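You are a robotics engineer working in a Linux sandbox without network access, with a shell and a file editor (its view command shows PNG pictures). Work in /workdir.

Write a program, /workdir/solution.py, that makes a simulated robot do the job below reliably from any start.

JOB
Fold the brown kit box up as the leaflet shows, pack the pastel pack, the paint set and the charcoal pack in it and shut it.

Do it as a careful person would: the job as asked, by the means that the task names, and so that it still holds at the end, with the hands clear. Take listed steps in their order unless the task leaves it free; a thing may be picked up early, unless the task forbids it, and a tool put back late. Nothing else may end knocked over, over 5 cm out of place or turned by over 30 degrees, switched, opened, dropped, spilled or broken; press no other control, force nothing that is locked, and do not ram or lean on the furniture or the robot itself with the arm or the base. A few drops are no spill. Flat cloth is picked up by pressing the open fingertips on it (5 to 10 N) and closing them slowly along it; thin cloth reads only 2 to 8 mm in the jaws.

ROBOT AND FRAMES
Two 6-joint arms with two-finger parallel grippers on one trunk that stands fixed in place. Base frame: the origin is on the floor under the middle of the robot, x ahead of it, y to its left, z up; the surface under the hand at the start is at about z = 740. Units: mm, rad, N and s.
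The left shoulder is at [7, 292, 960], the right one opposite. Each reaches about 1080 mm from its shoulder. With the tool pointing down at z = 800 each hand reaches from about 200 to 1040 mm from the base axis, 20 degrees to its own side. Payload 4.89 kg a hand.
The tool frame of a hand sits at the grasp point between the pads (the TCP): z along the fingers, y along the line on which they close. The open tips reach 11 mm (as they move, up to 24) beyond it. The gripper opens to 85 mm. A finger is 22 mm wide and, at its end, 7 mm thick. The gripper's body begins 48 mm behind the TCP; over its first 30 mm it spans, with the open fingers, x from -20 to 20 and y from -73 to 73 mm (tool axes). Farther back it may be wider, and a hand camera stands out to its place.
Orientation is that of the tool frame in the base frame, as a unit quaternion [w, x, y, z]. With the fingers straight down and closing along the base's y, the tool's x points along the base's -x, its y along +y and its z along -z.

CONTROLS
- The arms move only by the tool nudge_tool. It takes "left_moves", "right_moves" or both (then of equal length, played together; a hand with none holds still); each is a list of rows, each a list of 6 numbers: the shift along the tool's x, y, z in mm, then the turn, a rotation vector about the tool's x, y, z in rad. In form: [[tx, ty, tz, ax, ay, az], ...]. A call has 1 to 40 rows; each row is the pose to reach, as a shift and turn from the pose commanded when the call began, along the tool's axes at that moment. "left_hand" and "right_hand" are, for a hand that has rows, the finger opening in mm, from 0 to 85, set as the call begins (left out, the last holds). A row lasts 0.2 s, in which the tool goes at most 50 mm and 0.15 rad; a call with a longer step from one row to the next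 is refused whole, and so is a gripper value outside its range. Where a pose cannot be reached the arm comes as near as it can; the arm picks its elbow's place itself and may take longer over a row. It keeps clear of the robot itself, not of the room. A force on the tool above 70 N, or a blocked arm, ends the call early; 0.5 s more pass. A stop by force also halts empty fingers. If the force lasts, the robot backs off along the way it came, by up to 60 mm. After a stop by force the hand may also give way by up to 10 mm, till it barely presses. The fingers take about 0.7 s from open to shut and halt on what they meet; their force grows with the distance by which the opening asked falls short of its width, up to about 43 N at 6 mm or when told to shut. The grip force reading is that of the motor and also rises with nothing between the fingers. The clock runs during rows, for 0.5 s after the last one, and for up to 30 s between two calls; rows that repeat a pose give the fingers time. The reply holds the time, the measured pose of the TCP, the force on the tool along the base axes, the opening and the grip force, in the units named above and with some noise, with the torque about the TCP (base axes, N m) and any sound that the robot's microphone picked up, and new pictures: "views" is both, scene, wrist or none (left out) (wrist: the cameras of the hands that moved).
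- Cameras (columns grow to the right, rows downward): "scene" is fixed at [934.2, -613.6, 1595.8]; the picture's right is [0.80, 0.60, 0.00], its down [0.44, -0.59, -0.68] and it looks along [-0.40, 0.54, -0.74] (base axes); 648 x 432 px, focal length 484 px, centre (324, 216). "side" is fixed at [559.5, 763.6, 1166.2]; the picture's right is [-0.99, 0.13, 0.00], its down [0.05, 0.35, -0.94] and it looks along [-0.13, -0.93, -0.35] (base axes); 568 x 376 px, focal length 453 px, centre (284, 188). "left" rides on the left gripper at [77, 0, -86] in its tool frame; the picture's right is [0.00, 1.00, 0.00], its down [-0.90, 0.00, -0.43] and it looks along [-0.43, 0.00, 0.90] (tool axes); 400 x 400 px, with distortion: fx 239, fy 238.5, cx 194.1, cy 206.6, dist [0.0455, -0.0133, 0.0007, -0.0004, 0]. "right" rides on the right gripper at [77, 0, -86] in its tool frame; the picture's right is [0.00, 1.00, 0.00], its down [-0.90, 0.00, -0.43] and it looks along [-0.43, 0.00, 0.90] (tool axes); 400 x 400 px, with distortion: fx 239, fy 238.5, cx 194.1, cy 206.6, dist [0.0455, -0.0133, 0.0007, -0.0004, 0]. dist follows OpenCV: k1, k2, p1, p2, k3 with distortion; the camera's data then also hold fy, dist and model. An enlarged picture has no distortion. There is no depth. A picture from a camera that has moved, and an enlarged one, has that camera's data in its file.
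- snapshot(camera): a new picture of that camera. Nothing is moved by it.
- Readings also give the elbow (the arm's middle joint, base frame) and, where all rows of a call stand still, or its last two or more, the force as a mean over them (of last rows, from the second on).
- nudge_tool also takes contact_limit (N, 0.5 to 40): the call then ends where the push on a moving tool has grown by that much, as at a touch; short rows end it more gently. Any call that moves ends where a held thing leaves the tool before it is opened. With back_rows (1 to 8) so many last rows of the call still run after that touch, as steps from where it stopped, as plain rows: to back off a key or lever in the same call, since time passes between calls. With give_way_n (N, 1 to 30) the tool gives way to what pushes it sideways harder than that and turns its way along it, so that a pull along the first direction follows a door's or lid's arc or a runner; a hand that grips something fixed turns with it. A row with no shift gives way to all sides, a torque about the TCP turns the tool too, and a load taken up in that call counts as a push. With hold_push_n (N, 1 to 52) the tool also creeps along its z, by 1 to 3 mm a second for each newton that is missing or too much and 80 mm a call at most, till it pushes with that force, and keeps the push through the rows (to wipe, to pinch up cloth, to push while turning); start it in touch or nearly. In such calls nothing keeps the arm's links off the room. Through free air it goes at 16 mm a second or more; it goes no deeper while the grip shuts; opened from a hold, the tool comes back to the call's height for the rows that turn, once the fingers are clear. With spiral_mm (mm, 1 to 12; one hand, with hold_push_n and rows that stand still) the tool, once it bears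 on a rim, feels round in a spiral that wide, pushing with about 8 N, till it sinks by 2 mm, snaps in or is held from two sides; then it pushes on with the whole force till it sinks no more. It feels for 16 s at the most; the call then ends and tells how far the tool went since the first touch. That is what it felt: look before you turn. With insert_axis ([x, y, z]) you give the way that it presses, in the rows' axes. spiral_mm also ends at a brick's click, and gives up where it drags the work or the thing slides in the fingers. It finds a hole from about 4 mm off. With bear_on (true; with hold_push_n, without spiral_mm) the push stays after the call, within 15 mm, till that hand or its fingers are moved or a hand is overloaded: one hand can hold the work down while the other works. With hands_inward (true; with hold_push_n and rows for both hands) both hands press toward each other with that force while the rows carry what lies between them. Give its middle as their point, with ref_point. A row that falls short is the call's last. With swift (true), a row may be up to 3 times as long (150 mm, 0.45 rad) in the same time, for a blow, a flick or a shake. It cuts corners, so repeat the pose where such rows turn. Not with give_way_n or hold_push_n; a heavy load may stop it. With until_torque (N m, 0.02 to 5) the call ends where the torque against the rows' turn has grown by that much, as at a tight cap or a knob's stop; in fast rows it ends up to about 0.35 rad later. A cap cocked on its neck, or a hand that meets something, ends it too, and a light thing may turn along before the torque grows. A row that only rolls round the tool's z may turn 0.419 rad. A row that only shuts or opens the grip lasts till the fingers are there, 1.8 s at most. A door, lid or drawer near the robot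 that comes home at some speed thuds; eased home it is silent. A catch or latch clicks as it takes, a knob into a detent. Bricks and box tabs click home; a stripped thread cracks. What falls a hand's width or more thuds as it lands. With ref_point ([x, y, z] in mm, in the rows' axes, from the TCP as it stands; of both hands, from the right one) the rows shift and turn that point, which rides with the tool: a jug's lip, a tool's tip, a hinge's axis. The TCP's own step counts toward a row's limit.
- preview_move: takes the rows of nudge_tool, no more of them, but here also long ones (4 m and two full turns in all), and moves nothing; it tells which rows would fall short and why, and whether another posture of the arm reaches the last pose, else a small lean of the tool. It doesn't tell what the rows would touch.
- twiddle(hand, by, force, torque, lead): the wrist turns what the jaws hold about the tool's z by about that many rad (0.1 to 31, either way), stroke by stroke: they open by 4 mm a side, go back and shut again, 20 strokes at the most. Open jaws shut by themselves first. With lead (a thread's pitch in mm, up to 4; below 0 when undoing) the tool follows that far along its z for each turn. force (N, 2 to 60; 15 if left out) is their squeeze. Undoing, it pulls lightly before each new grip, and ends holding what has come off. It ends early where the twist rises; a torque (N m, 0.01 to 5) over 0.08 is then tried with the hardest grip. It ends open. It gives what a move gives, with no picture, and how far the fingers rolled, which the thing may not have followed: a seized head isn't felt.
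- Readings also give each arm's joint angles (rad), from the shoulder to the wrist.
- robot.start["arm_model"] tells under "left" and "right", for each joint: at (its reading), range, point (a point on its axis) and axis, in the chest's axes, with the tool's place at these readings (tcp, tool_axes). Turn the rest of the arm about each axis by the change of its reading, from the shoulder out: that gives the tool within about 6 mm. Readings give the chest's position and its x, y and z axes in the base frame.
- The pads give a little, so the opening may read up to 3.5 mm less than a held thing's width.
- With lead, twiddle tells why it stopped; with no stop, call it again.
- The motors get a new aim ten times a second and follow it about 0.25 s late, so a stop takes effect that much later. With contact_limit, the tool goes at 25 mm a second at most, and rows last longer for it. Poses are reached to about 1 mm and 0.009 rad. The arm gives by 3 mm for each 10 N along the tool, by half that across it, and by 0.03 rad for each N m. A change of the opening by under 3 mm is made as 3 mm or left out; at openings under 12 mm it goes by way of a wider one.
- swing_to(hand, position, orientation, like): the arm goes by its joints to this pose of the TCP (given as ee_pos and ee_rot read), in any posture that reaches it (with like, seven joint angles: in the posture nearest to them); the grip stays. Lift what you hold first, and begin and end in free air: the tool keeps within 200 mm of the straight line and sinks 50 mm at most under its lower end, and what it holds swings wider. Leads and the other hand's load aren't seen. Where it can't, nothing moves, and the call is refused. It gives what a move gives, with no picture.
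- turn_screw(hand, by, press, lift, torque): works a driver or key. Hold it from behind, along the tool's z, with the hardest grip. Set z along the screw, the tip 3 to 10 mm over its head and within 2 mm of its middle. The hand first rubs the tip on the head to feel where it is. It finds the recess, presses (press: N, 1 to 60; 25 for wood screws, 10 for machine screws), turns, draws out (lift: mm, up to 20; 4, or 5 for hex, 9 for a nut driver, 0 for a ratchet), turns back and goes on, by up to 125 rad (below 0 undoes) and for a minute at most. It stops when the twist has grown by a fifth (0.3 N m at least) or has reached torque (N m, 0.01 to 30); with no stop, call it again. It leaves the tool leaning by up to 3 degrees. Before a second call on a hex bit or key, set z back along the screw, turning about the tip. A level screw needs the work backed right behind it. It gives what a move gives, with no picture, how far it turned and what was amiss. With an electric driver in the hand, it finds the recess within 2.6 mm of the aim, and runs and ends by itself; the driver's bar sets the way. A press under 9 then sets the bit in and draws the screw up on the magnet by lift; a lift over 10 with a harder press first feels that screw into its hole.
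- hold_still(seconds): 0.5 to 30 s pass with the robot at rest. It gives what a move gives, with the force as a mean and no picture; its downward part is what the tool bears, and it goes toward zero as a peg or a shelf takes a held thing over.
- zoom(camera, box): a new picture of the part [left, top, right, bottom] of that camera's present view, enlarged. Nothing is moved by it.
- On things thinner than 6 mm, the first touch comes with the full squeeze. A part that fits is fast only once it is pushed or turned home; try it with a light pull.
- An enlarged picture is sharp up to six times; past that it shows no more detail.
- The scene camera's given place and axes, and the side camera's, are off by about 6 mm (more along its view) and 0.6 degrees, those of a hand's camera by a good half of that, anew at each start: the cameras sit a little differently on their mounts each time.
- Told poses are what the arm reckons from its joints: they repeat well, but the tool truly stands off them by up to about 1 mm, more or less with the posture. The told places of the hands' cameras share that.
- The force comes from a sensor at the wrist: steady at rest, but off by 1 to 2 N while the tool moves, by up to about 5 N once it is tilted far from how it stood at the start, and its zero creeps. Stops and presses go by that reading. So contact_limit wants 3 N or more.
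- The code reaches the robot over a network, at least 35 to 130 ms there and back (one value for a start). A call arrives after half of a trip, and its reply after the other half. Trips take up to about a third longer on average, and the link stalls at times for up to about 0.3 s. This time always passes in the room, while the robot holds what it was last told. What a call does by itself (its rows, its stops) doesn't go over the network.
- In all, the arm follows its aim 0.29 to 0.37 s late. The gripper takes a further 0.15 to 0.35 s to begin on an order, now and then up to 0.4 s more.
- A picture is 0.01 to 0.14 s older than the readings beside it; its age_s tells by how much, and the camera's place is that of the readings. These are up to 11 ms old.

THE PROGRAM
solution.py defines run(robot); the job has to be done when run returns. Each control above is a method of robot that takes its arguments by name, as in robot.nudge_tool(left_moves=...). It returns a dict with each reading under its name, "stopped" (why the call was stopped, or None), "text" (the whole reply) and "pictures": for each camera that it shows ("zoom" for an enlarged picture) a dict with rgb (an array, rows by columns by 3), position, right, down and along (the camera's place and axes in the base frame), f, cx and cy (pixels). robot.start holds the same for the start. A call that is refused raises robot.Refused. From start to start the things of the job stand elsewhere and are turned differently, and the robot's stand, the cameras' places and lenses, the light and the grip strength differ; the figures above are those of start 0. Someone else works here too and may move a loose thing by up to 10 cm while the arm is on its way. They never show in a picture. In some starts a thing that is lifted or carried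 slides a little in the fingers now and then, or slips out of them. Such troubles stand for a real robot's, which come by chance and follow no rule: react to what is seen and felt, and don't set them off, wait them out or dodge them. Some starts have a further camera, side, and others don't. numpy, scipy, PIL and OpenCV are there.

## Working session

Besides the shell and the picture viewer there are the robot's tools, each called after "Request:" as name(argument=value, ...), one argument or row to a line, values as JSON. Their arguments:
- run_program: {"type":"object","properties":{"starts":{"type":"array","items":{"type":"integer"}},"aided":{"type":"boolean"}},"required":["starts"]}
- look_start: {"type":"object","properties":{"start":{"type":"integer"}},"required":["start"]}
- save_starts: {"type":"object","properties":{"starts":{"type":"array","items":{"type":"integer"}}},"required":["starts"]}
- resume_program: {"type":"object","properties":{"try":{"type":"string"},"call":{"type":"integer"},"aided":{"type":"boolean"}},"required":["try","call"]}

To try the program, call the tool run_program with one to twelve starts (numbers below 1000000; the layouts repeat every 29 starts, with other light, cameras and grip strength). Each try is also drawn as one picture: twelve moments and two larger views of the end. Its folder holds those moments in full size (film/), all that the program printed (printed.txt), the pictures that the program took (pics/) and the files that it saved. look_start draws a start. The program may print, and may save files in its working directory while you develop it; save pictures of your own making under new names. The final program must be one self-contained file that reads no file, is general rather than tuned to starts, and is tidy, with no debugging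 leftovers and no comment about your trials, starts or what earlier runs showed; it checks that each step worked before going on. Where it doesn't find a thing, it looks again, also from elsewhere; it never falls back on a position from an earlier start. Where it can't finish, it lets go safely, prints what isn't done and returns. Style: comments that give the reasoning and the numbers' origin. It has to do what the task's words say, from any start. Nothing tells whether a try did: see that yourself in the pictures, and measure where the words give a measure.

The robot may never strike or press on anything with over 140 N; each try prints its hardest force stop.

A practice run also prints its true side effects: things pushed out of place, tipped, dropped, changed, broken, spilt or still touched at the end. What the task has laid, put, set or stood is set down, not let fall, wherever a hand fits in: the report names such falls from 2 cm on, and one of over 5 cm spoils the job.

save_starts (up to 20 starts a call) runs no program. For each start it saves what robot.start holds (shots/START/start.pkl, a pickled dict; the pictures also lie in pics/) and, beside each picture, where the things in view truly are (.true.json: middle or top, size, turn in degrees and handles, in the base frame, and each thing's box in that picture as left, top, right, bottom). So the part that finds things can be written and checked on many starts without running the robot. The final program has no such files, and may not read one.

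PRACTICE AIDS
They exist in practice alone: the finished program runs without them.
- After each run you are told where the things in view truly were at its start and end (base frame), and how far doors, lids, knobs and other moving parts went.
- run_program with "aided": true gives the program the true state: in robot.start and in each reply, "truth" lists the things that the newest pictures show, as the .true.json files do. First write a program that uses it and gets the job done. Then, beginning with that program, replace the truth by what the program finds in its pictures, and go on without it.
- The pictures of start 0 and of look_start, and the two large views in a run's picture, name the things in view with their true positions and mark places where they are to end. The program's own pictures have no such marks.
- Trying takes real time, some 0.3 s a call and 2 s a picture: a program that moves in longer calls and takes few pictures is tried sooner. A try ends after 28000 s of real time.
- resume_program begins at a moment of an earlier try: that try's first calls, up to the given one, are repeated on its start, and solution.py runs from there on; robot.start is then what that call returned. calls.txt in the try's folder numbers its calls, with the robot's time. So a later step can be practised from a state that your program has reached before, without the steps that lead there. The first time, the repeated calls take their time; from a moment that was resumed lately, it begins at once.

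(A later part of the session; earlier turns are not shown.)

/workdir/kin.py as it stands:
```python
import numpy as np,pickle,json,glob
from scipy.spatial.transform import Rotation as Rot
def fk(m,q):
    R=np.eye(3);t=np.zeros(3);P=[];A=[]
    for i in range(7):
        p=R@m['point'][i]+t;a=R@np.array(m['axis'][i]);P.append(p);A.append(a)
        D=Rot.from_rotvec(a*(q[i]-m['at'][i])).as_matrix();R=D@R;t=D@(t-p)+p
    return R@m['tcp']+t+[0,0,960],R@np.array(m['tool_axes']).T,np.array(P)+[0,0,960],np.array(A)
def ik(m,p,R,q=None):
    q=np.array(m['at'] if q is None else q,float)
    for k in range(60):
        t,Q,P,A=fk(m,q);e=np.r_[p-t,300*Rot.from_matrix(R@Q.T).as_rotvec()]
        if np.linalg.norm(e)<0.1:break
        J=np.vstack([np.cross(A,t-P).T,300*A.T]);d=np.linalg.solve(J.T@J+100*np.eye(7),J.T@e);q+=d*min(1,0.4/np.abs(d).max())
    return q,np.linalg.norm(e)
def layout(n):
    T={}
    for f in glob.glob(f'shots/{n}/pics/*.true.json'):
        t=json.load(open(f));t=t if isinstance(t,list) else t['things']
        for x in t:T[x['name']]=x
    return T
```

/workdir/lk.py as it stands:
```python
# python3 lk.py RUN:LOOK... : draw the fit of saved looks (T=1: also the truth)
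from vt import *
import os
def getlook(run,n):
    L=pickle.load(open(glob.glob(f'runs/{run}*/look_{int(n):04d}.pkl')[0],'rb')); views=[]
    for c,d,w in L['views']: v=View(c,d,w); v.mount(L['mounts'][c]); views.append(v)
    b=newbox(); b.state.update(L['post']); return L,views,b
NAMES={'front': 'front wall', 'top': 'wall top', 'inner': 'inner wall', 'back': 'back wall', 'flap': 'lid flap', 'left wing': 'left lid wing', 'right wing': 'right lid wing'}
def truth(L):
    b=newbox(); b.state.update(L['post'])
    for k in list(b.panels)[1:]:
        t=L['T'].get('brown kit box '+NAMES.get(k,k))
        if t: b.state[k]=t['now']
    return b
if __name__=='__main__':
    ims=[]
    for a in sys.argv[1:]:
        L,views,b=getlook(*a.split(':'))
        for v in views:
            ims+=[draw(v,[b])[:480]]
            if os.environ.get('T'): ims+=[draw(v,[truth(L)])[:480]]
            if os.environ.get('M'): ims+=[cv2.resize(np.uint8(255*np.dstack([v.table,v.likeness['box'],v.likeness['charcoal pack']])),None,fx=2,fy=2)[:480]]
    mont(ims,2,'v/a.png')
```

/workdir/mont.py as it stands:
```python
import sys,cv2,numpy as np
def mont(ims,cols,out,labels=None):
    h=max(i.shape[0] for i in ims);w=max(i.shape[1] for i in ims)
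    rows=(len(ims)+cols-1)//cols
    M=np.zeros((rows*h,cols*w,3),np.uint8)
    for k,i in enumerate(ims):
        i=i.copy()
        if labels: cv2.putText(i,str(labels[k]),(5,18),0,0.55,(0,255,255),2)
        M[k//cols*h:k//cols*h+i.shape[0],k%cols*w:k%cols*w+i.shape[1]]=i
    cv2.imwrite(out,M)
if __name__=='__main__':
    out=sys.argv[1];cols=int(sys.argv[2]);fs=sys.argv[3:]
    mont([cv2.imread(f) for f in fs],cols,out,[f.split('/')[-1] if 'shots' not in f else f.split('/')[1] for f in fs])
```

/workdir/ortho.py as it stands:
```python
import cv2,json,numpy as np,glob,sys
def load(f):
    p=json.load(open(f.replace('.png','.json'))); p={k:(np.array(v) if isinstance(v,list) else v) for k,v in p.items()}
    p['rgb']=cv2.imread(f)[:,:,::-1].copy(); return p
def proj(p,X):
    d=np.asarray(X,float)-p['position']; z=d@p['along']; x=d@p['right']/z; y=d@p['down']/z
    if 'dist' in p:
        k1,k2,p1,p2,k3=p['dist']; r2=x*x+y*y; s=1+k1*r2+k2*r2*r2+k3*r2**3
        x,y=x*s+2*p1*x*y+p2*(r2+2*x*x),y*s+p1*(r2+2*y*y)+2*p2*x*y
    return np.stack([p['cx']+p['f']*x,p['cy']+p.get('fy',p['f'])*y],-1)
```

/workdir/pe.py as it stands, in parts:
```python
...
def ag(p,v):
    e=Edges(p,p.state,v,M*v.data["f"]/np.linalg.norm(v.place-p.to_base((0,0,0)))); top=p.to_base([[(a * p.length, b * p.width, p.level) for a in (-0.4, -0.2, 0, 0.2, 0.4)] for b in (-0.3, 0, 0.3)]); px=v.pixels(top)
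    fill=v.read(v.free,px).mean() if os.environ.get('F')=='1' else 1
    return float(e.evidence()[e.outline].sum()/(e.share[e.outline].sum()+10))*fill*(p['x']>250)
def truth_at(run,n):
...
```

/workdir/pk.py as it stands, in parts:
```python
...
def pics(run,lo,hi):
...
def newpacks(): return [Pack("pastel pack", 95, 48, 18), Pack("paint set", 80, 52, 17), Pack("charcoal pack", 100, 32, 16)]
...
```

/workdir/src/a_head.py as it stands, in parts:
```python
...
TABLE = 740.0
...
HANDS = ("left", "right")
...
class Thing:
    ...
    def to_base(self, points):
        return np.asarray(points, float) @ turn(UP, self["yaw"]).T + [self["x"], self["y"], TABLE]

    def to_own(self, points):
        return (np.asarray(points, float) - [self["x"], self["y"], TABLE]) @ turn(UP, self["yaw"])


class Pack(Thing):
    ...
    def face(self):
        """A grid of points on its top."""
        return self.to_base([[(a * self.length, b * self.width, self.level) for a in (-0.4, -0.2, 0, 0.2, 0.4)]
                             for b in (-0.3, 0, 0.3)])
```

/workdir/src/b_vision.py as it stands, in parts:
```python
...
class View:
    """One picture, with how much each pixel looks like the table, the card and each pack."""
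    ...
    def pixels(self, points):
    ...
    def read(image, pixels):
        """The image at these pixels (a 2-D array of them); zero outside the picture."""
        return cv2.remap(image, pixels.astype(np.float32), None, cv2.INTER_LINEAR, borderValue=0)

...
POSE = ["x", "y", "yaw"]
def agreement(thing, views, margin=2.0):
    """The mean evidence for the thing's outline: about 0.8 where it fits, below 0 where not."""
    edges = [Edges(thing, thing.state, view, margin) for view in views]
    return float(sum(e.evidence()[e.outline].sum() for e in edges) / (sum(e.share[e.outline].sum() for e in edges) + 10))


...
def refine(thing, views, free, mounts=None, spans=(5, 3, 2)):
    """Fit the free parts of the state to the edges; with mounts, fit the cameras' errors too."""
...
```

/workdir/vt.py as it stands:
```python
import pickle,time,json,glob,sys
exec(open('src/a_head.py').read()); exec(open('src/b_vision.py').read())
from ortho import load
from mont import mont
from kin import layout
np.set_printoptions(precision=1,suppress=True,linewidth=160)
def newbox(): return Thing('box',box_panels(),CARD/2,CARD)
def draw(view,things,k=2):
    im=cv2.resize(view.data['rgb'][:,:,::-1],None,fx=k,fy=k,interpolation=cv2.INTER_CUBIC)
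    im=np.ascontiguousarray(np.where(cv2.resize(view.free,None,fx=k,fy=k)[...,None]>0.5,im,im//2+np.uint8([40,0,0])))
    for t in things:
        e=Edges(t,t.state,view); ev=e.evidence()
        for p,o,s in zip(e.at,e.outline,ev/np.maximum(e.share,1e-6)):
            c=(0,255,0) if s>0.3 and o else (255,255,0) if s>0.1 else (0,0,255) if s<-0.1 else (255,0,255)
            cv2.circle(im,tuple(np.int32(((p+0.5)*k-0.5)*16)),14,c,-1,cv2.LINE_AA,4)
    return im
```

```bash
cd /workdir && cat > te2.py <<'EOF'
from vt import *
ims=[];lab=[]
for n in (1,5,6,7,9,17,18,20,22,23,26,4):
    S=pickle.load(open(f'shots/{n}/start.pkl','rb')); T=layout(n); t=T['brown kit box']; b=newbox(); b.state.update(x=t['centre'][0],y=t['centre'][1],yaw=t['yaw']+90)
    us=np.arange(-260,-110,.5); vs=np.arange(100,-100,-.5); g=b.to_base(np.stack(np.meshgrid(us,vs,0.),-1)[:,:,0])
    best=None
    for c,d in S['pictures'].items():
        v=View(c,d); px=v.pixels(g); cov=v.read(v.free,px).mean()
        sc=cov*(2 if c in HANDS else 1)
        if best is None or sc>best[0]: best=(sc,c,v.read(d['rgb'][:,:,::-1].copy(),px))
    im=best[2].copy(); cv2.rectangle(im,(int((260-203)*2),188),(int((260-181)*2),212),(0,0,255),1)
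    ims.append(im); lab.append(f'{n} {best[1]}')
mont(ims,6,'v/a.png',lab)
EOF
python3 te2.py
```

```text
(no output)
```

View /workdir/v/a.png

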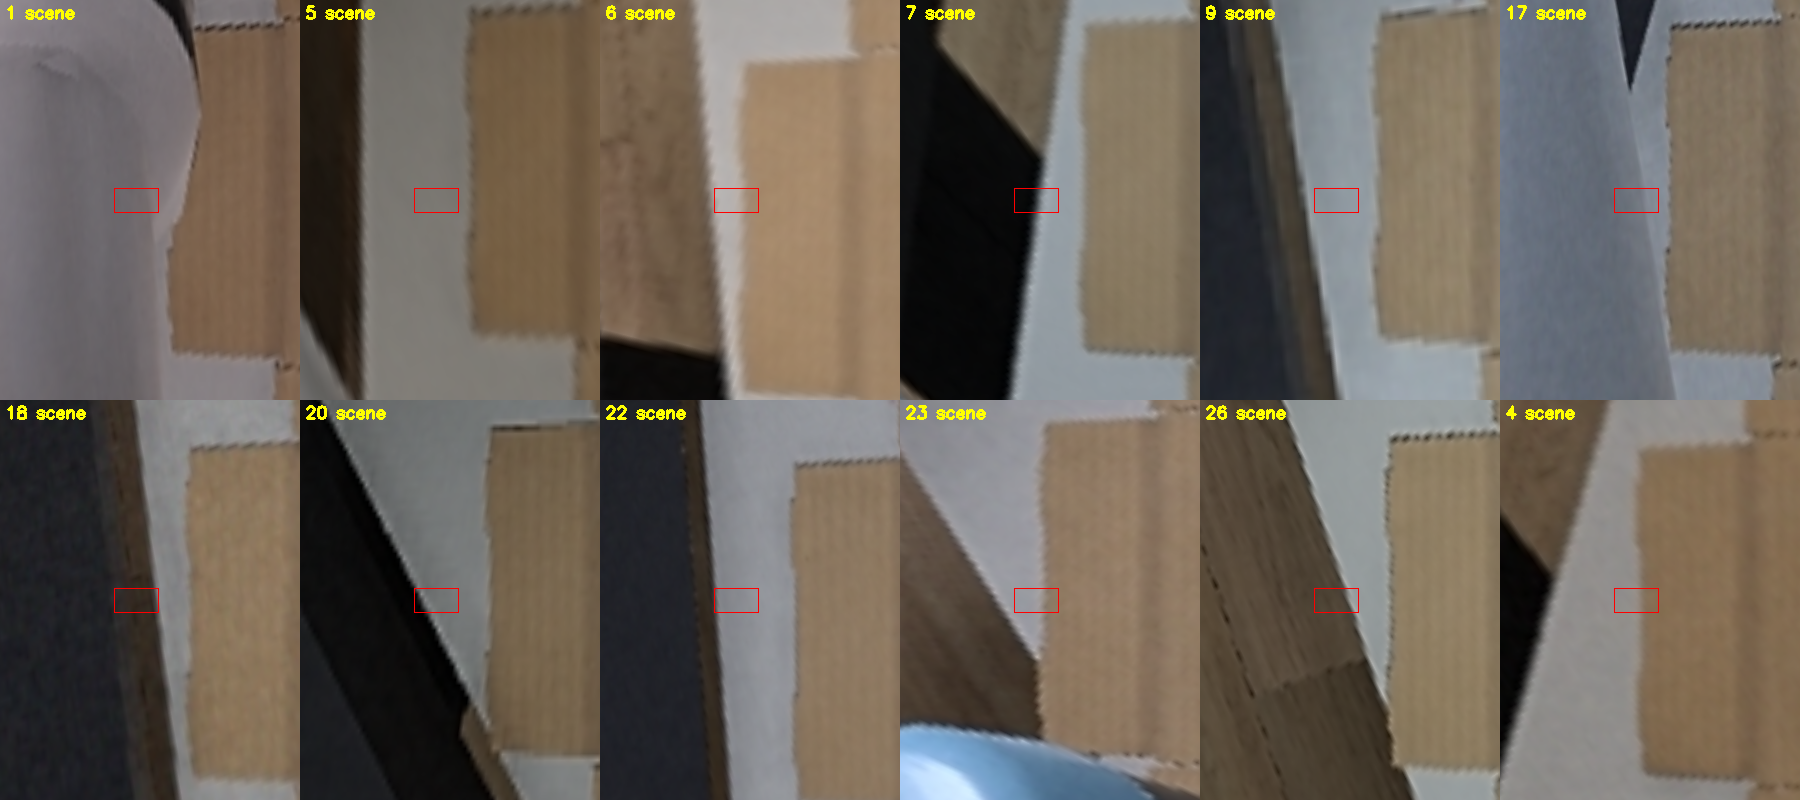

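```bash
cd /workdir && sed -i "s/\*(p\['x'\]>250)//" pe.py && export OMP_NUM_THREADS=1; (F=1 TAG=a MG=5.5 python3 pe.py 043_start0 043_start12 043_start18 043_start25 044_start30 > v/1.txt &  F=1 TAG=b MG=5.5 python3 pe.py 044_start37 044_start39 044_start40 044_start42 044_start44 044_start57 > v/2.txt; wait); cat v/1.txt v/2.txt; for s in 30 37 39 40 42 44 57; do echo "== $s"; grep "^SETB\|STOP" runs/044_start$s/log.txt | grep -v "as much as" | cut -c1-150; grep "^LOOK.*find_pack\|^LOOK.*check_grip" runs/044_start$s/log.txt | awk '{printf "%s %s %s %s; ", $2,$4,$5,$6}'; echo; done
```

```text
2 true n 83 [-0.01, 0.29, 0.5, 0.73, 0.78] >.45 0.54 >.55 0.46 false [0.37, 0.37, 0.38, 0.38, 0.38, 0.39, 0.4, 0.42]
2 true n 58 [-0.01, 0.02, 0.53, 0.7, 0.79] >.45 0.62 >.55 0.43 false [0.36, 0.36, 0.36, 0.37, 0.43, 0.47, 0.48, 0.52]
== 30
  #221 t459 r grip:521<roll_in:1064<act:1022 tip[-54.3 -45.   27.4] F[0.2 0.5 1. ] g24.4 STOP in row 3 (right hand): the held thing left the tool; the
  #224 t464 r feel:517<roll_in:1063<act:1022 tip[-58.2 -44.9  22.3] F[2.1 0.  0.6] g17.2 STOP in row 2 (right hand): the held thing left the tool; the
  #226 t467 r feel:517<roll_in:1063<act:1022 tip[-61.7 -45.3  20.9] F[ 2.  -0.3  0. ] g11.7 STOP in row 2 (right hand): the held thing left the tool; 
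#396 find_pack cpu0.0 box(345,37,19); #408 check_grip offset 0.1; #429 find_pack cpu0.2 box(346,38,18); #441 check_grip offset 2.1; #460 find_pack cpu0.2 box(347,37,18); #472 check_grip offset 0.0; 
== 37
  #232 t484 l feel:517<roll_in:1063<act:1022 tip[-53.4  44.7  30. ] F[ 1.8 -0.2  0.5] g30.7 STOP in row 3 (left hand): the held thing left the tool; t
  #234 t488 l feel:517<roll_in:1063<act:1022 tip[-55.2  44.8  25.3] F[ 2.6  0.4 -0.1] g24.0 STOP in row 3 (left hand): the held thing left the tool; t
  #236 t491 l feel:517<roll_in:1063<act:1022 tip[-58.7  44.9  22.5] F[ 3.2 -0.5 -0.3] g18.2 STOP in row 3 (left hand): the held thing left the tool; t
  #238 t494 l feel:517<roll_in:1063<act:1022 tip[-62.   45.1  20.4] F[ 2.6 -0.1 -0.9] g12.2 STOP in row 2 (left hand): the held thing left the tool; t
#411 find_pack cpu0.0 box(508,153,-19); #423 check_grip offset -0.9; #440 find_pack cpu0.0 box(508,154,-19); #452 check_grip offset -1.4; #467 find_pack cpu0.0 box(508,154,-19); #479 check_grip offset 0.0; 
== 39
SETBACK #70 t100 a pack had to be moved aside
  #259 t507 l feel:517<roll_in:1063<act:1022 tip[-53.   45.2  29.2] F[2.5 0.  0.8] g30.8 STOP in row 3 (left hand): the held thing left the tool; the 
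  #261 t510 l feel:517<roll_in:1063<act:1022 tip[-55.4  45.1  25.8] F[3.  0.1 0.3] g24.4 STOP in row 3 (left hand): the held thing left the tool; the 
  #263 t513 l feel:517<roll_in:1063<act:1022 tip[-58.   44.8  23.6] F[ 2.9  0.5 -0.1] g18.5 STOP in row 3 (left hand): the held thing left the tool; t
  #265 t516 l feel:517<roll_in:1063<act:1022 tip[-61.9  45.1  21.1] F[ 3.1 -0.5 -1.2] g12.0 STOP in row 3 (left hand): the held thing left the tool; t
SETBACK #522 t988 the charcoal pack is not between the fingers
#57 find_pack cpu0.0 box(488,52,-17); #66 check_grip offset -1.3; #460 find_pack cpu0.0 box(452,67,-16); #472 check_grip offset -0.3; #489 find_pack cpu0.0 box(453,67,-17); #501 check_grip offset -3.6; #516 find_pack cpu0.0 box(453,66,-17); #548 find_pack cpu0.2 box(453,66,-17); #563 check_grip offset 0.0; 
== 40
SETBACK #70 t113 a pack had to be moved aside
  #257 t546 r feel:517<roll_in:1063<act:1022 tip[-52.5 -45.   30.1] F[ 2.5 -0.2  0.9] g29.4 STOP in row 3 (right hand): the held thing left the tool; 
  #259 t550 r feel:517<roll_in:1063<act:1022 tip[-56.9 -44.7  25.6] F[ 3.  -0.   0.6] g25.0 STOP in row 3 (right hand): the held thing left the tool; 
  #261 t553 r feel:517<roll_in:1063<act:1022 tip[-59.2 -44.9  23.1] F[ 3.3 -0.8  0.2] g18.2 STOP in row 2 (right hand): the held thing left the tool; 
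  #263 t557 r feel:517<roll_in:1063<act:1022 tip[-61.6 -44.8  22.2] F[ 2.9 -0.6 -0.6] g12.2 STOP in row 2 (right hand): the held thing left the tool; 
  #446 t930 l travel:566<travel:637<act:1359 tip[ 1.3 39.8 86.6] F[-0.1 -0.1  0.7] g44.2 STOP in row 5 (left hand): the held thing left the tool; the 
SETBACK #446 t930 the pastel pack slipped out of the fingers
#57 find_pack cpu0.0 box(523,-61,21); #66 check_grip offset 0.3; #435 find_pack cpu0.0 box(496,-77,21); #446 check_grip FAIL offset; #465 find_pack cpu0.0 box(496,-77,21); #477 check_grip offset -0.2; #501 find_pack cpu0.2 box(496,-78,21); #513 check_grip offset 0.6; #535 find_pack cpu0.2 box(497,-78,21); #551 check_grip offset -0.3; 
== 42
SETBACK #70 t98 a pack had to be moved aside
  #258 t505 r feel:517<roll_in:1063<act:1022 tip[-52.3 -44.6  28.7] F[3.2 0.5 2. ] g30.0 STOP in row 3 (right hand): the held thing left the tool; the
  #260 t508 r feel:517<roll_in:1063<act:1022 tip[-54.8 -44.2  26.3] F[ 3.3 -0.3  2. ] g24.3 STOP in row 3 (right hand): the held thing left the tool; 
  #262 t511 r feel:517<roll_in:1063<act:1022 tip[-58.5 -44.7  22.5] F[4.2 0.4 1. ] g16.7 STOP in row 3 (right hand): the held thing left the tool; the
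  #264 t514 r feel:517<roll_in:1063<act:1022 tip[-61.5 -44.7  21.6] F[ 4.3 -0.1  0.3] g12.3 STOP in row 2 (right hand): the held thing left the tool; 
#57 find_pack cpu0.1 box(417,44,13); #66 check_grip offset -1.0; #438 find_pack cpu0.0 box(382,34,13); #450 check_grip offset 0.1; #471 find_pack cpu0.1 box(382,34,13); #483 check_grip offset -0.7; #505 find_pack cpu0.2 box(382,34,13); #517 check_grip offset 0.0; 
== 44
  #232 t491 r feel:517<roll_in:1063<act:1022 tip[-52.9 -45.   31. ] F[ 1.8 -0.3  0.6] g30.0 STOP in row 3 (right hand): the held thing left the tool; 
  #233 t494 r grip:521<roll_in:1064<act:1022 tip[-53.7 -44.9  29.9] F[-2.  -0.5  0.9] g24.8 STOP in row 3 (right hand): the held thing left the tool; 
  #235 t497 r grip:521<roll_in:1064<act:1022 tip[-57.6 -44.8  23.1] F[0.3 0.1 0.8] g19.6 STOP in row 3 (right hand): the held thing left the tool; the
  #238 t502 r feel:517<roll_in:1063<act:1022 tip[-62.9 -45.3  19.9] F[ 2.4 -0.8  1. ] g12.0 STOP in row 2 (right hand): the held thing left the tool; 
#413 find_pack cpu0.0 box(477,-83,38); #425 check_grip offset -1.0; #442 find_pack cpu0.0 box(477,-83,38); #454 check_grip offset 1.0; #476 find_pack cpu0.2 box(479,-85,38); #492 check_grip offset 0.0; 
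== 57
SETBACK #73 t104 a pack had to be moved aside
  #295 t577 l feel:517<roll_in:1063<act:1022 tip[-52.8  44.9  28.5] F[2.2 0.8 1.2] g30.0 STOP in row 3 (left hand): the held thing left the tool; the 
  #297 t580 l feel:517<roll_in:1063<act:1022 tip[-54.8  45.2  25.9] F[2.2 0.1 0.4] g24.4 STOP in row 3 (left hand): the held thing left the tool; the 
  #299 t583 l feel:517<roll_in:1063<act:1022 tip[-58.7  44.8  23.3] F[2.8 0.4 0.5] g18.8 STOP in row 3 (left hand): the held thing left the tool; the 
  #301 t587 l feel:517<roll_in:1063<act:1022 tip[-62.3  45.2  21. ] F[ 3.  -0.4 -1. ] g12.4 STOP in row 2 (left hand): the held thing left the tool; t
#60 find_pack cpu0.0 box(507,-54,-33); #69 check_grip offset -0.6; #476 find_pack cpu0.0 box(480,-33,-32); #488 check_grip offset -0.1; #505 find_pack cpu0.0 box(481,-30,-32); #517 check_grip offset -1.0; #539 find_pack cpu0.2 box(481,-30,-32); #551 check_grip offset -2.7; 
```

```bash
cd /workdir && cat > cg.py <<'EOF'
from pk import *
import copy
ims=[];lab=[]
for a in sys.argv[1:]:
    run,n,k=a.split(':'); n=int(n); v=pics(run,n,n)[0][1]; p=newpacks()[int(k)]
    # tool pose from the camera
    right,down,along=v.told[1]; y=right; z=-0.43*down+0.9*along; z/=np.linalg.norm(z); x=np.cross(y,z); rot=np.c_[x,y,z]; place=v.told[0]-rot@[77,0,-86]
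    tl=np.sqrt(57**2-((p.width-1)/2-6)**2)-33.1; mid=place+rot@[0,0,tl-10]
    p.state.update(x=mid[0],y=mid[1],yaw=np.degrees(np.arctan2(x[1],x[0]))); p.level=mid[2]-TABLE
    refine(p,[v],POSE,spans=(24,8,3)); off=(place-p.to_base((0,0,0)))@x
    ims+=[cv2.resize(draw(v,[p])[:500,200:600],None,fx=.6,fy=.6),cv2.resize(np.uint8(255*np.dstack([v.table,v.likeness['box'],v.likeness[p.name]]))[:250,100:300],None,fx=1.2,fy=1.2)]; lab+=[f'{agreement(p,[v]):.2f} {agreement(p,[v],6):.2f} off {off:.1f}','']
mont(ims,6,'v/a.png',lab)
EOF
python3 cg.py 044_start30:472:2 044_start37:479:2 044_start39:563:2 044_start40:551:2 044_start42:517:2 044_start44:492:2 044_start57:551:2 044_start39:501:1 044_start30:408:0
```

```text
(no output)
```

View /workdir/v/a.png

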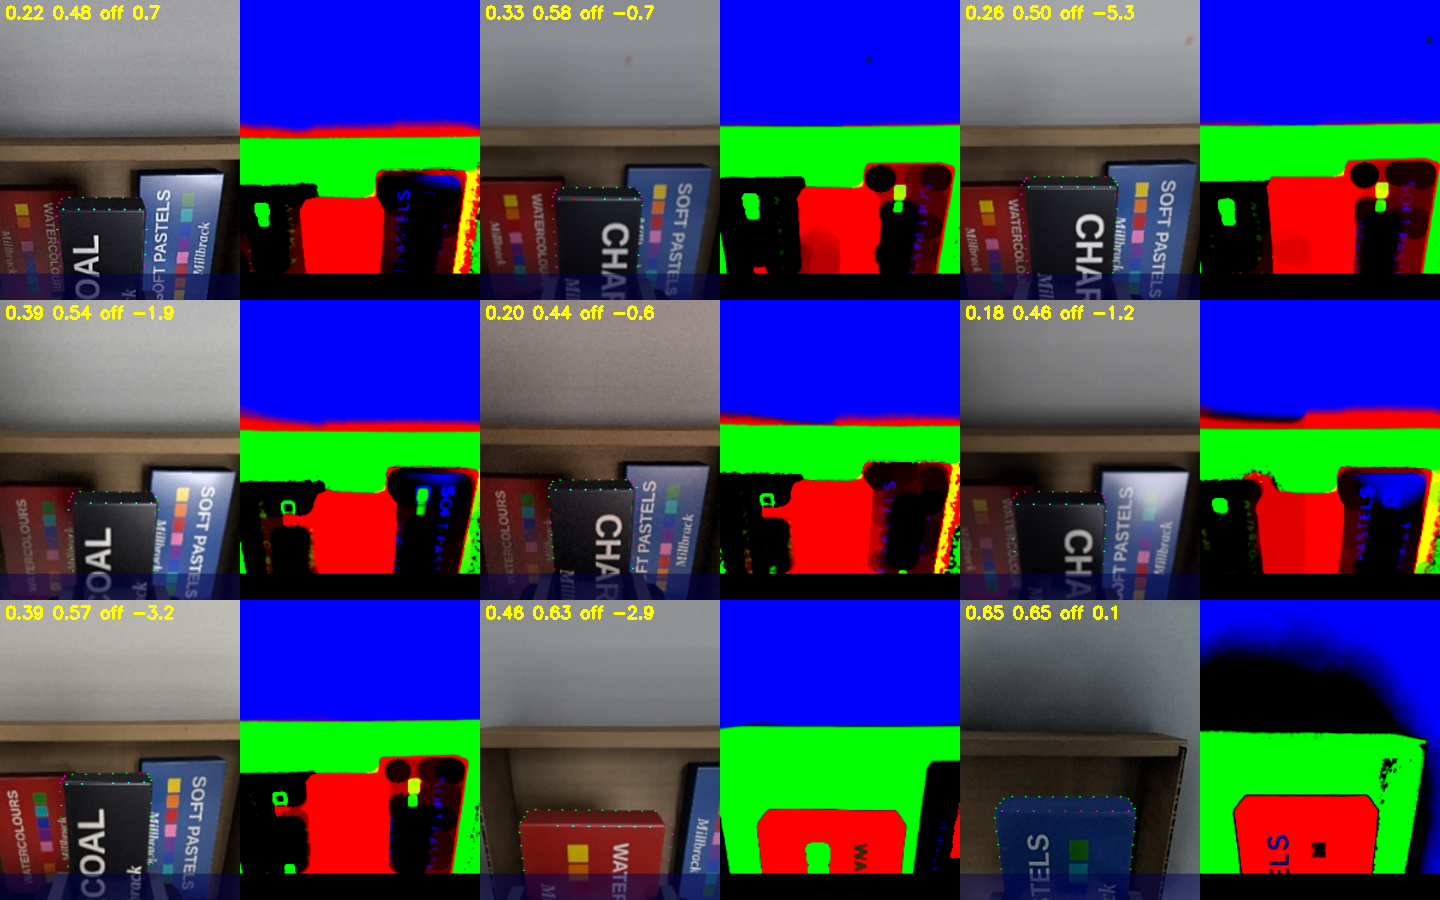

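```bash
cd /workdir && cat > ib.py <<'EOF'
from pk import *
from lk import getlook
ims=[];lab=[]
def shown(p,v):
    m=5.5*v.data['f']/np.linalg.norm(v.place-p.to_base((0,0,0))); return agreement(p,[v],m)*v.read(v.free,v.pixels(p.face())).mean()
for run in sys.argv[1:]:
    fs=sorted(glob.glob(f'runs/{run}*/look_*.pkl')); ns=[int(f[-8:-4]) for f in fs if pickle.load(open(f,'rb'))['kw'].get('free')==('back','lid')]
    out=[]
    for n in ns:
        L,views,b=getlook(run,n); v=views[0]; sc=[]; P=[]
        for p in newpacks():
            t=L['T'][p.name]; p.state.update(x=t['centre'][0],y=t['centre'][1],yaw=t['yaw'])
            if np.abs(b.to_own(t['centre'])[:2]).max()>70: continue
            refine(p,[v],POSE,spans=(8,4,2)); sc.append(f"{shown(p,v):.2f}({np.hypot(p['x']-t['centre'][0],p['y']-t['centre'][1]):.0f})"); P.append(p)
        if sc: out.append(f'{n}:'+','.join(sc))
    print(run,*out)
    ims+=[draw(v,P)[60:400,240:560],cv2.resize(np.uint8(255*np.dstack([v.table,v.likeness['box'],v.likeness[p.name]])),None,fx=2,fy=2)[60:400,240:560]]
mont(ims,4,'v/a.png')
EOF
python3 ib.py 044_start30 044_start37 044_start39 044_start40 044_start42 044_start44 044_start57 043_start0
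```

```text
044_start30 417:0.80(2) 422:-0.31(1) 450:-0.31(0),0.84(1) 453:-0.33(1),0.84(1) 483:0.83(2),0.83(2),0.76(4)
044_start37 432:0.43(1) 437:0.28(1) 461:0.26(1),0.81(1) 464:0.25(1),0.81(1) 490:0.45(1),0.83(1),0.81(1)
044_start39 481:0.60(1) 486:0.24(1) 510:0.24(2),0.84(1) 513:0.20(1),0.84(1) 538:0.18(1),0.84(1) 574:0.61(2),0.79(2),0.79(1)
044_start40 486:0.69(1) 491:-0.35(1) 522:-0.31(0),0.83(2) 525:-0.34(0),0.84(2) 562:0.68(1),0.79(2),0.41(6)
044_start42 459:0.70(1) 464:-0.17(0) 492:-0.18(1),0.84(0) 495:-0.19(7),0.84(0) 528:0.69(0),0.76(0),0.74(1)
044_start44 434:0.74(2) 439:-0.10(1) 463:-0.07(2),0.84(2) 466:-0.10(1),0.84(2) 503:0.73(2),0.81(2),0.63(2)
044_start57 497:0.63(1) 502:0.41(1) 526:0.41(0),0.82(1) 529:0.40(0),0.81(1) 562:0.62(1),0.80(1),0.77(4)
043_start0 483:0.79(1) 488:0.55(2) 512:0.50(2),0.64(2) 515:0.60(2),0.59(1) 562:0.56(2),0.62(2) 664:0.80(1),0.82(1),0.75(2)
```

View /workdir/v/a.png

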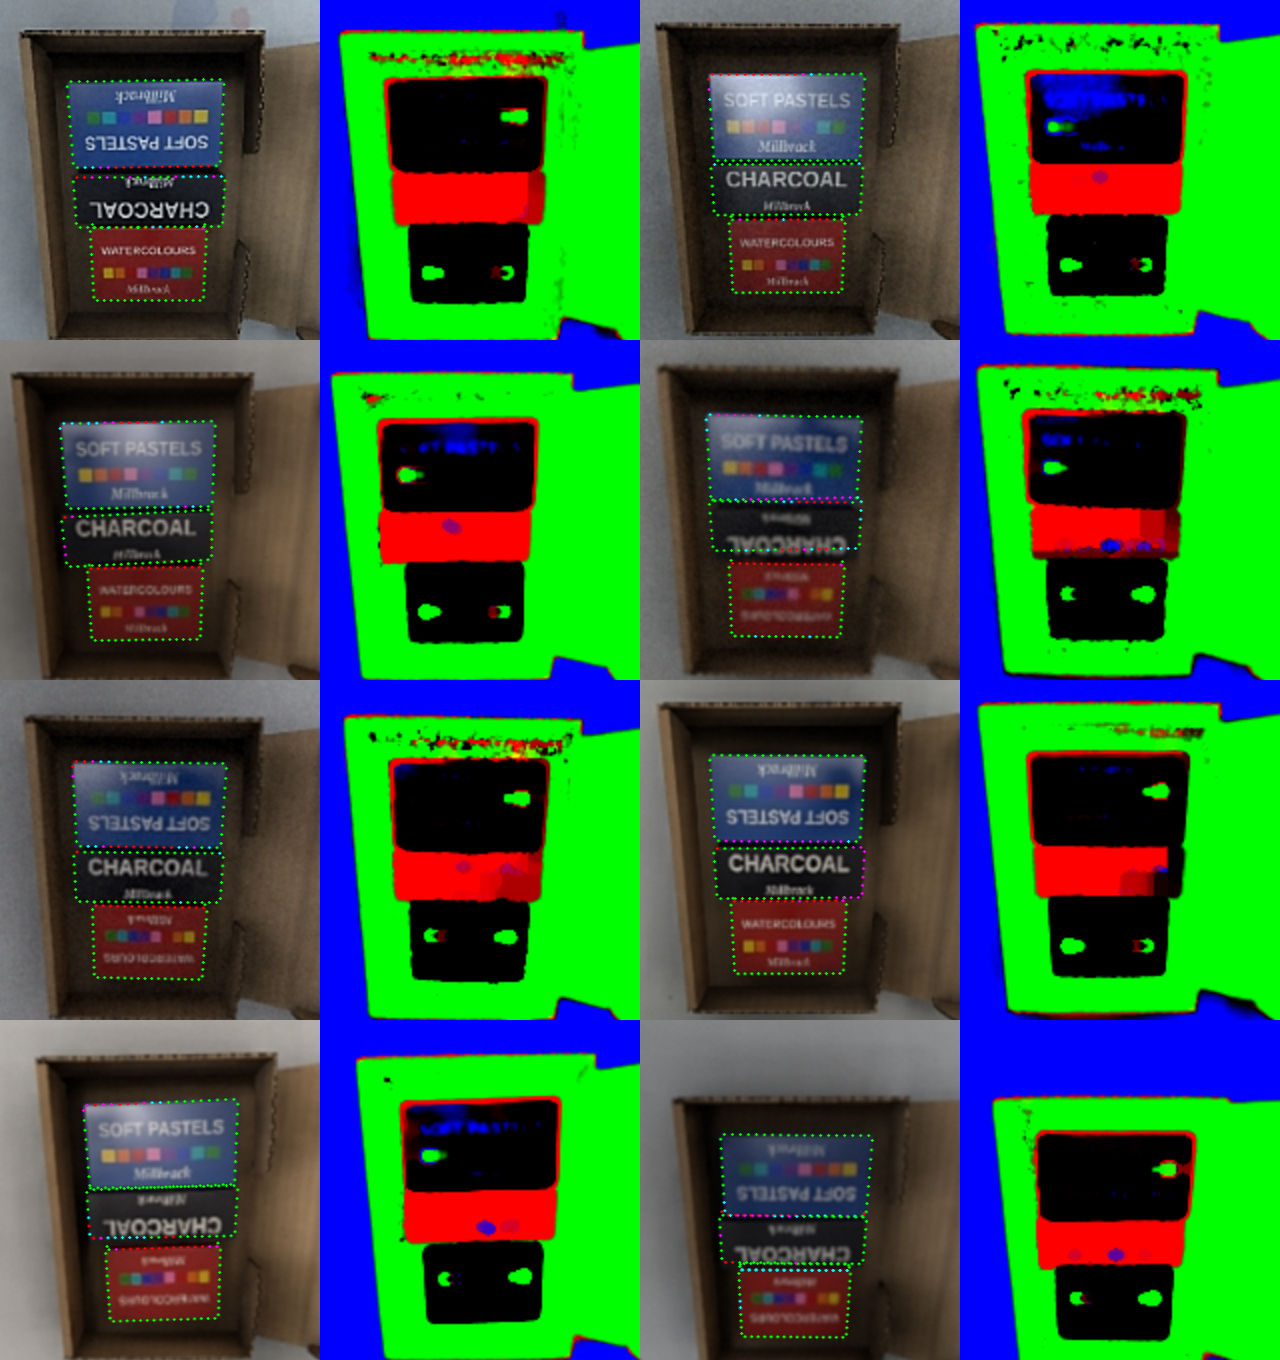

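```bash
cd /workdir && grep -h -B7 -A3 "^SETB.*slipped" runs/043*/log.txt runs/044*/log.txt | cut -c1-260; sed -n '/^SETB.*slipped/,/#490/p' runs/044_start40/log.txt | grep -v preview | cut -c1-200 | tail -32
```

```text
LOOK #471 t872 find_pack   cpu0.0 box(427,-128,-33) dpos [ 0.1 -0.1] dyaw 1.0 fron=90/90 top=88/82 inne=92/97 back=37/37 lid=11/13 flap=46/45 lside=90/89 lfear=90/90 lbear=86/86 lwing=98/97 rside=90/89 rfear=90/90 rbear=85/86 rwing=97/97 paint d[1.6 0.1] -0
  #473 t876 r travel:555<travel:626<pick_up:1247 tip[ 109.8 -246.9   86.4] F[1.2 1.6 0.1] g80.4   
  #475 t879 r feel:506<pick_up:1252<act:1336 tip[ 109.8 -246.3   15.4] F[0.9 1.7 0.3] g80.4   
  #476 t881 r grip:510<pick_up:1253<act:1336 tip[ 109.9 -246.2    7.7] F[1.2 1.8 0.5] g51.7   | paint set=384,-394,749,127,0
  #477 t882 r lift:520<pick_up:1259<act:1336 tip[ 109.7 -246.4   87.9] F[ 1.1  2.  -0.8] g51.7   | paint set=384,-394,828,127,0
  #479 t887 r travel:555<travel:626<act:1343 tip[   5.1 -191.7   87.7] F[ 1.5  1.9 -0.2] g49.6 STOP in row 20 (right hand): the held thing left the tool; the commanded pose is now th  | paint set=334,-304,748,-10,0
  #481 t889 r travel:555<travel:626<act:1344 tip[  1.6 -36.2  77. ] F[1.  1.4 0.3] g49.6   
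SETBACK #481 t889 the paint set slipped out of the fingers
LOOK #481 t889 check_grip FAIL offset 0.0 cpu0.0 box(427,-128,-33) dpos [ 0.1 -0.1] dyaw 1.0 fron=90/90 top=88/82 inne=92/97 back=37/37 lid=11/13 flap=46/45 lside=90/89 lfear=90/90 lbear=86/86 lwing=98/97 rside=90/89 rfear=90/90 rbear=85/86 rwing=97/97 paint d
  #482 t891 r lift:520<travel:549<travel:626 tip[  1.2 -36.6 248.2] F[ 0.9  1.7 -0.3] g49.6   
  #484 t895 r travel:555<travel:626<park:633 tip[ 181.7 -275.2  259.4] F[1.2 2.1 0.3] g49.6   
--
  #437 t913 l travel:566<travel:637<pick_up:1263 tip[ 69.5 220.1  86.2] F[-0.2 -0.5  0.4] g76.8   
  #439 t917 l feel:517<pick_up:1268<act:1351 tip[ 70.1 220.6  16.2] F[-0.  -0.3  0.6] g76.8   
  #440 t923 l grip:521<pick_up:1269<act:1351 tip[ 70.  220.6   9. ] F[-0.3 -0.4  0.5] g48.0   
  #441 t925 l lift:531<pick_up:1275<act:1351 tip[ 70.1 221.   87.4] F[-0.6 -0.3 -0.5] g48.0   | pastel pack=482,154,827,21,0
  #443 t927 l travel:566<travel:637<act:1358 tip[  2.4 189.7  84.5] F[-0.1 -0.4  0.1] g48.0   | pastel pack=430,101,824,21,1
  #444 t928 l lift:531<travel:560<travel:637 tip[  2.5 189.7  87.4] F[-0.2 -0.5 -0.6] g48.0   | pastel pack=430,101,827,21,1
  #446 t930 l travel:566<travel:637<act:1359 tip[ 1.3 39.8 86.6] F[-0.1 -0.1  0.7] g44.2 STOP in row 5 (left hand): the held thing left the tool; the commanded pose is now the   | pastel pack=445,61,749,19,0
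SETBACK #446 t930 the pastel pack slipped out of the fingers
LOOK #446 t930 check_grip FAIL offset 0.0 cpu0.0 box(496,-77,21) dpos [1.  0.3] dyaw 0.8 fron=90/90 top=88/83 inne=92/96 back=43/43 lid=4/5 flap=48/49 lside=90/89 lfear=90/90 lbear=86/86 lwing=97/98 rside=90/89 rfear=90/90 rbear=86/86 rwing=97/97 paste d[  38.
  #447 t932 l lift:531<travel:560<travel:637 tip[  1.2  39.9 247.1] F[-0.3 -0.4  0. ] g44.2   
  #449 t936 l travel:566<travel:637<park:644 tip[ 56.  331.3 258.4] F[-0.5 -0.8  0.2] g44.2   
SETBACK #446 t930 the pastel pack slipped out of the fingers
LOOK #446 t930 check_grip FAIL offset 0.0 cpu0.0 box(496,-77,21) dpos [1.  0.3] dyaw 0.8 fron=90/90 top=88/83 inne=92/96 back=43/43 lid=4/5 flap=48/49 lside=90/89 lfear=90/90 lbear=86/86 lwing=97/98 r
  #447 t932 l lift:531<travel:560<travel:637 tip[  1.2  39.9 247.1] F[-0.3 -0.4  0. ] g44.2   
  #449 t936 l travel:566<travel:637<park:644 tip[ 56.  331.3 258.4] F[-0.5 -0.8  0.2] g44.2   
  #451 t939 l travel:566<travel:637<look:668 tip[ 29.6  78.5 317.3] F[-0.4  0.1  0.5] g44.2   
  #454 t942 l travel:566<travel:637<park:644 tip[ 56.3 332.1 258.5] F[-0.5 -0.7  0.7] g44.2   
  #456 t946 r travel:566<travel:637<look:668 tip[ 30.  -78.  315.3] F[ 0.5 -0.5 -0.6] g29.4   
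  #459 t949 r travel:566<travel:637<park:644 tip[-178.8 -285.2  257.8] F[-0.1  0.1 -0.4] g29.4   
LOOK #459 t949 read_box  ag 0.95 cpu0.5 box(496,-77,21) dpos [ 1.4 -0.1] dyaw 0.5 fron=90/90 top=88/83 inne=92/96 back=43/43 lid=4/5 flap=48/49 lside=90/89 lfear=90/90 lbear=86/86 lwing=97/98 rside=90
  #461 t954 l travel:566<travel:637<look:668 tip[  0.2 -38.9 248.5] F[-0.3 -0.4  0.3] g44.2   
LOOK #462 t954 read_box  ag 0.92 cpu0.3 box(496,-77,21) dpos [1.  0.4] dyaw 0.5 fron=90/90 top=88/83 inne=92/96 back=42/43 lid=6/5 flap=48/49 lside=90/89 lfear=90/90 lbear=86/86 lwing=97/98 rside=90/8
  #464 t957 l travel:566<travel:637<look:668 tip[  2.1 159.5 174.8] F[-0.4 -0.5  0.9] g44.2   
LOOK #465 t957 find_pack   cpu0.0 box(496,-77,21) dpos [1.  0.4] dyaw 0.5 fron=90/90 top=88/83 inne=92/96 back=42/43 lid=6/5 flap=48/49 lside=90/89 lfear=90/90 lbear=86/86 lwing=97/98 rside=90/89 rfea
  #467 t961 l travel:566<travel:637<pick_up:1263 tip[  2.  146.8  86.3] F[-0.5 -0.1  0.6] g76.2   
  #469 t965 l feel:517<pick_up:1268<act:1351 tip[  2.4 145.9  16.1] F[-0.1 -0.6  0.5] g76.2   
  #470 t972 l grip:521<pick_up:1269<act:1351 tip[  2.5 146.    9. ] F[-0.  -0.4  0.5] g48.0   | pastel pack=446,61,749,19,0
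  #471 t973 l lift:531<pick_up:1275<act:1351 tip[  2.3 146.1  87.6] F[-0.4 -0.1 -0.7] g48.0   | pastel pack=445,61,828,19,0
  #473 t975 l travel:566<travel:637<act:1358 tip[  2.  190.   84.5] F[ 0.1 -0.4 -0.1] g48.0   | pastel pack=430,102,825,21,0
  #474 t976 l lift:531<travel:560<travel:637 tip[  1.8 190.   87.2] F[-0.1  0.  -0.5] g48.0   | pastel pack=430,102,827,21,0
  #476 t979 l travel:566<travel:637<act:1359 tip[ 1.8 38.3 78.7] F[-0.3 -0.3  0. ] g48.0   | pastel pack=483,-40,819,21,0
LOOK #477 t979 check_grip  offset -0.2 cpu0.0 box(496,-77,21) dpos [1.  0.4] dyaw 0.5 fron=90/90 top=88/83 inne=92/96 back=42/43 lid=6/5 flap=48/49 lside=90/89 lfear=90/90 lbear=86/86 lwing=97/98 rsid
  #478 t982 l feel:517<act:1361<stow:1365 tip[ 2.8 38.1 33.1] F[-0.4 -0.6  0.2] g48.0   | pastel pack=484,-40,773,21,0
  #479 t983 l act:1362<stow:1365<pack_all:1375 tip[ 2.7 44.3 30.5] F[-0.2 -0.8  0. ] g48.0   | pastel pack=481,-35,770,21,0
  #480 t986 l set_down:1300<act:1363<stow:1365 tip[ 2.4 45.  18.1] F[-0.2 -0.6 -0.4] g48.0   | pastel pack=481,-34,758,21,0
  #481 t987 l set_down:1301<act:1363<stow:1365 tip[ 2.4 45.  18.6] F[-0.1 -0.6  0.2] g50.9   | pastel pack=481,-34,751,20,0
  #482 t988 l lift:531<set_down:1305<act:1363 tip[ 3.1 44.7 88.1] F[-0.2  0.1  0.1] g50.9   
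  #483 t991 l lift:531<travel:560<travel:637 tip[  3.1  45.1 248.4] F[-0.6 -0.3  0.2] g50.9   
  #485 t995 l travel:566<travel:637<look:668 tip[  0.2 -39.4 249.2] F[-0.3 -0.3  0.2] g50.9   
LOOK #486 t995 read_box  ag 0.92 cpu0.2 box(496,-77,21) dpos [0.8 0.3] dyaw 0.6 fron=90/90 top=88/83 inne=92/96 back=43/43 lid=5/5 flap=48/49 lside=90/89 lfear=90/90 lbear=86/86 lwing=97/98 rside=90/8
  #488 t999 l travel:566<travel:637<park:644 tip[ 54.3 332.2 259.7] F[-0.5 -0.4  0.2] g50.9   
  #490 t1003 r travel:566<travel:637<look:668 tip[  0.1  38.7 247.2] F[-0.2  0.3 -0.5] g29.4   
```

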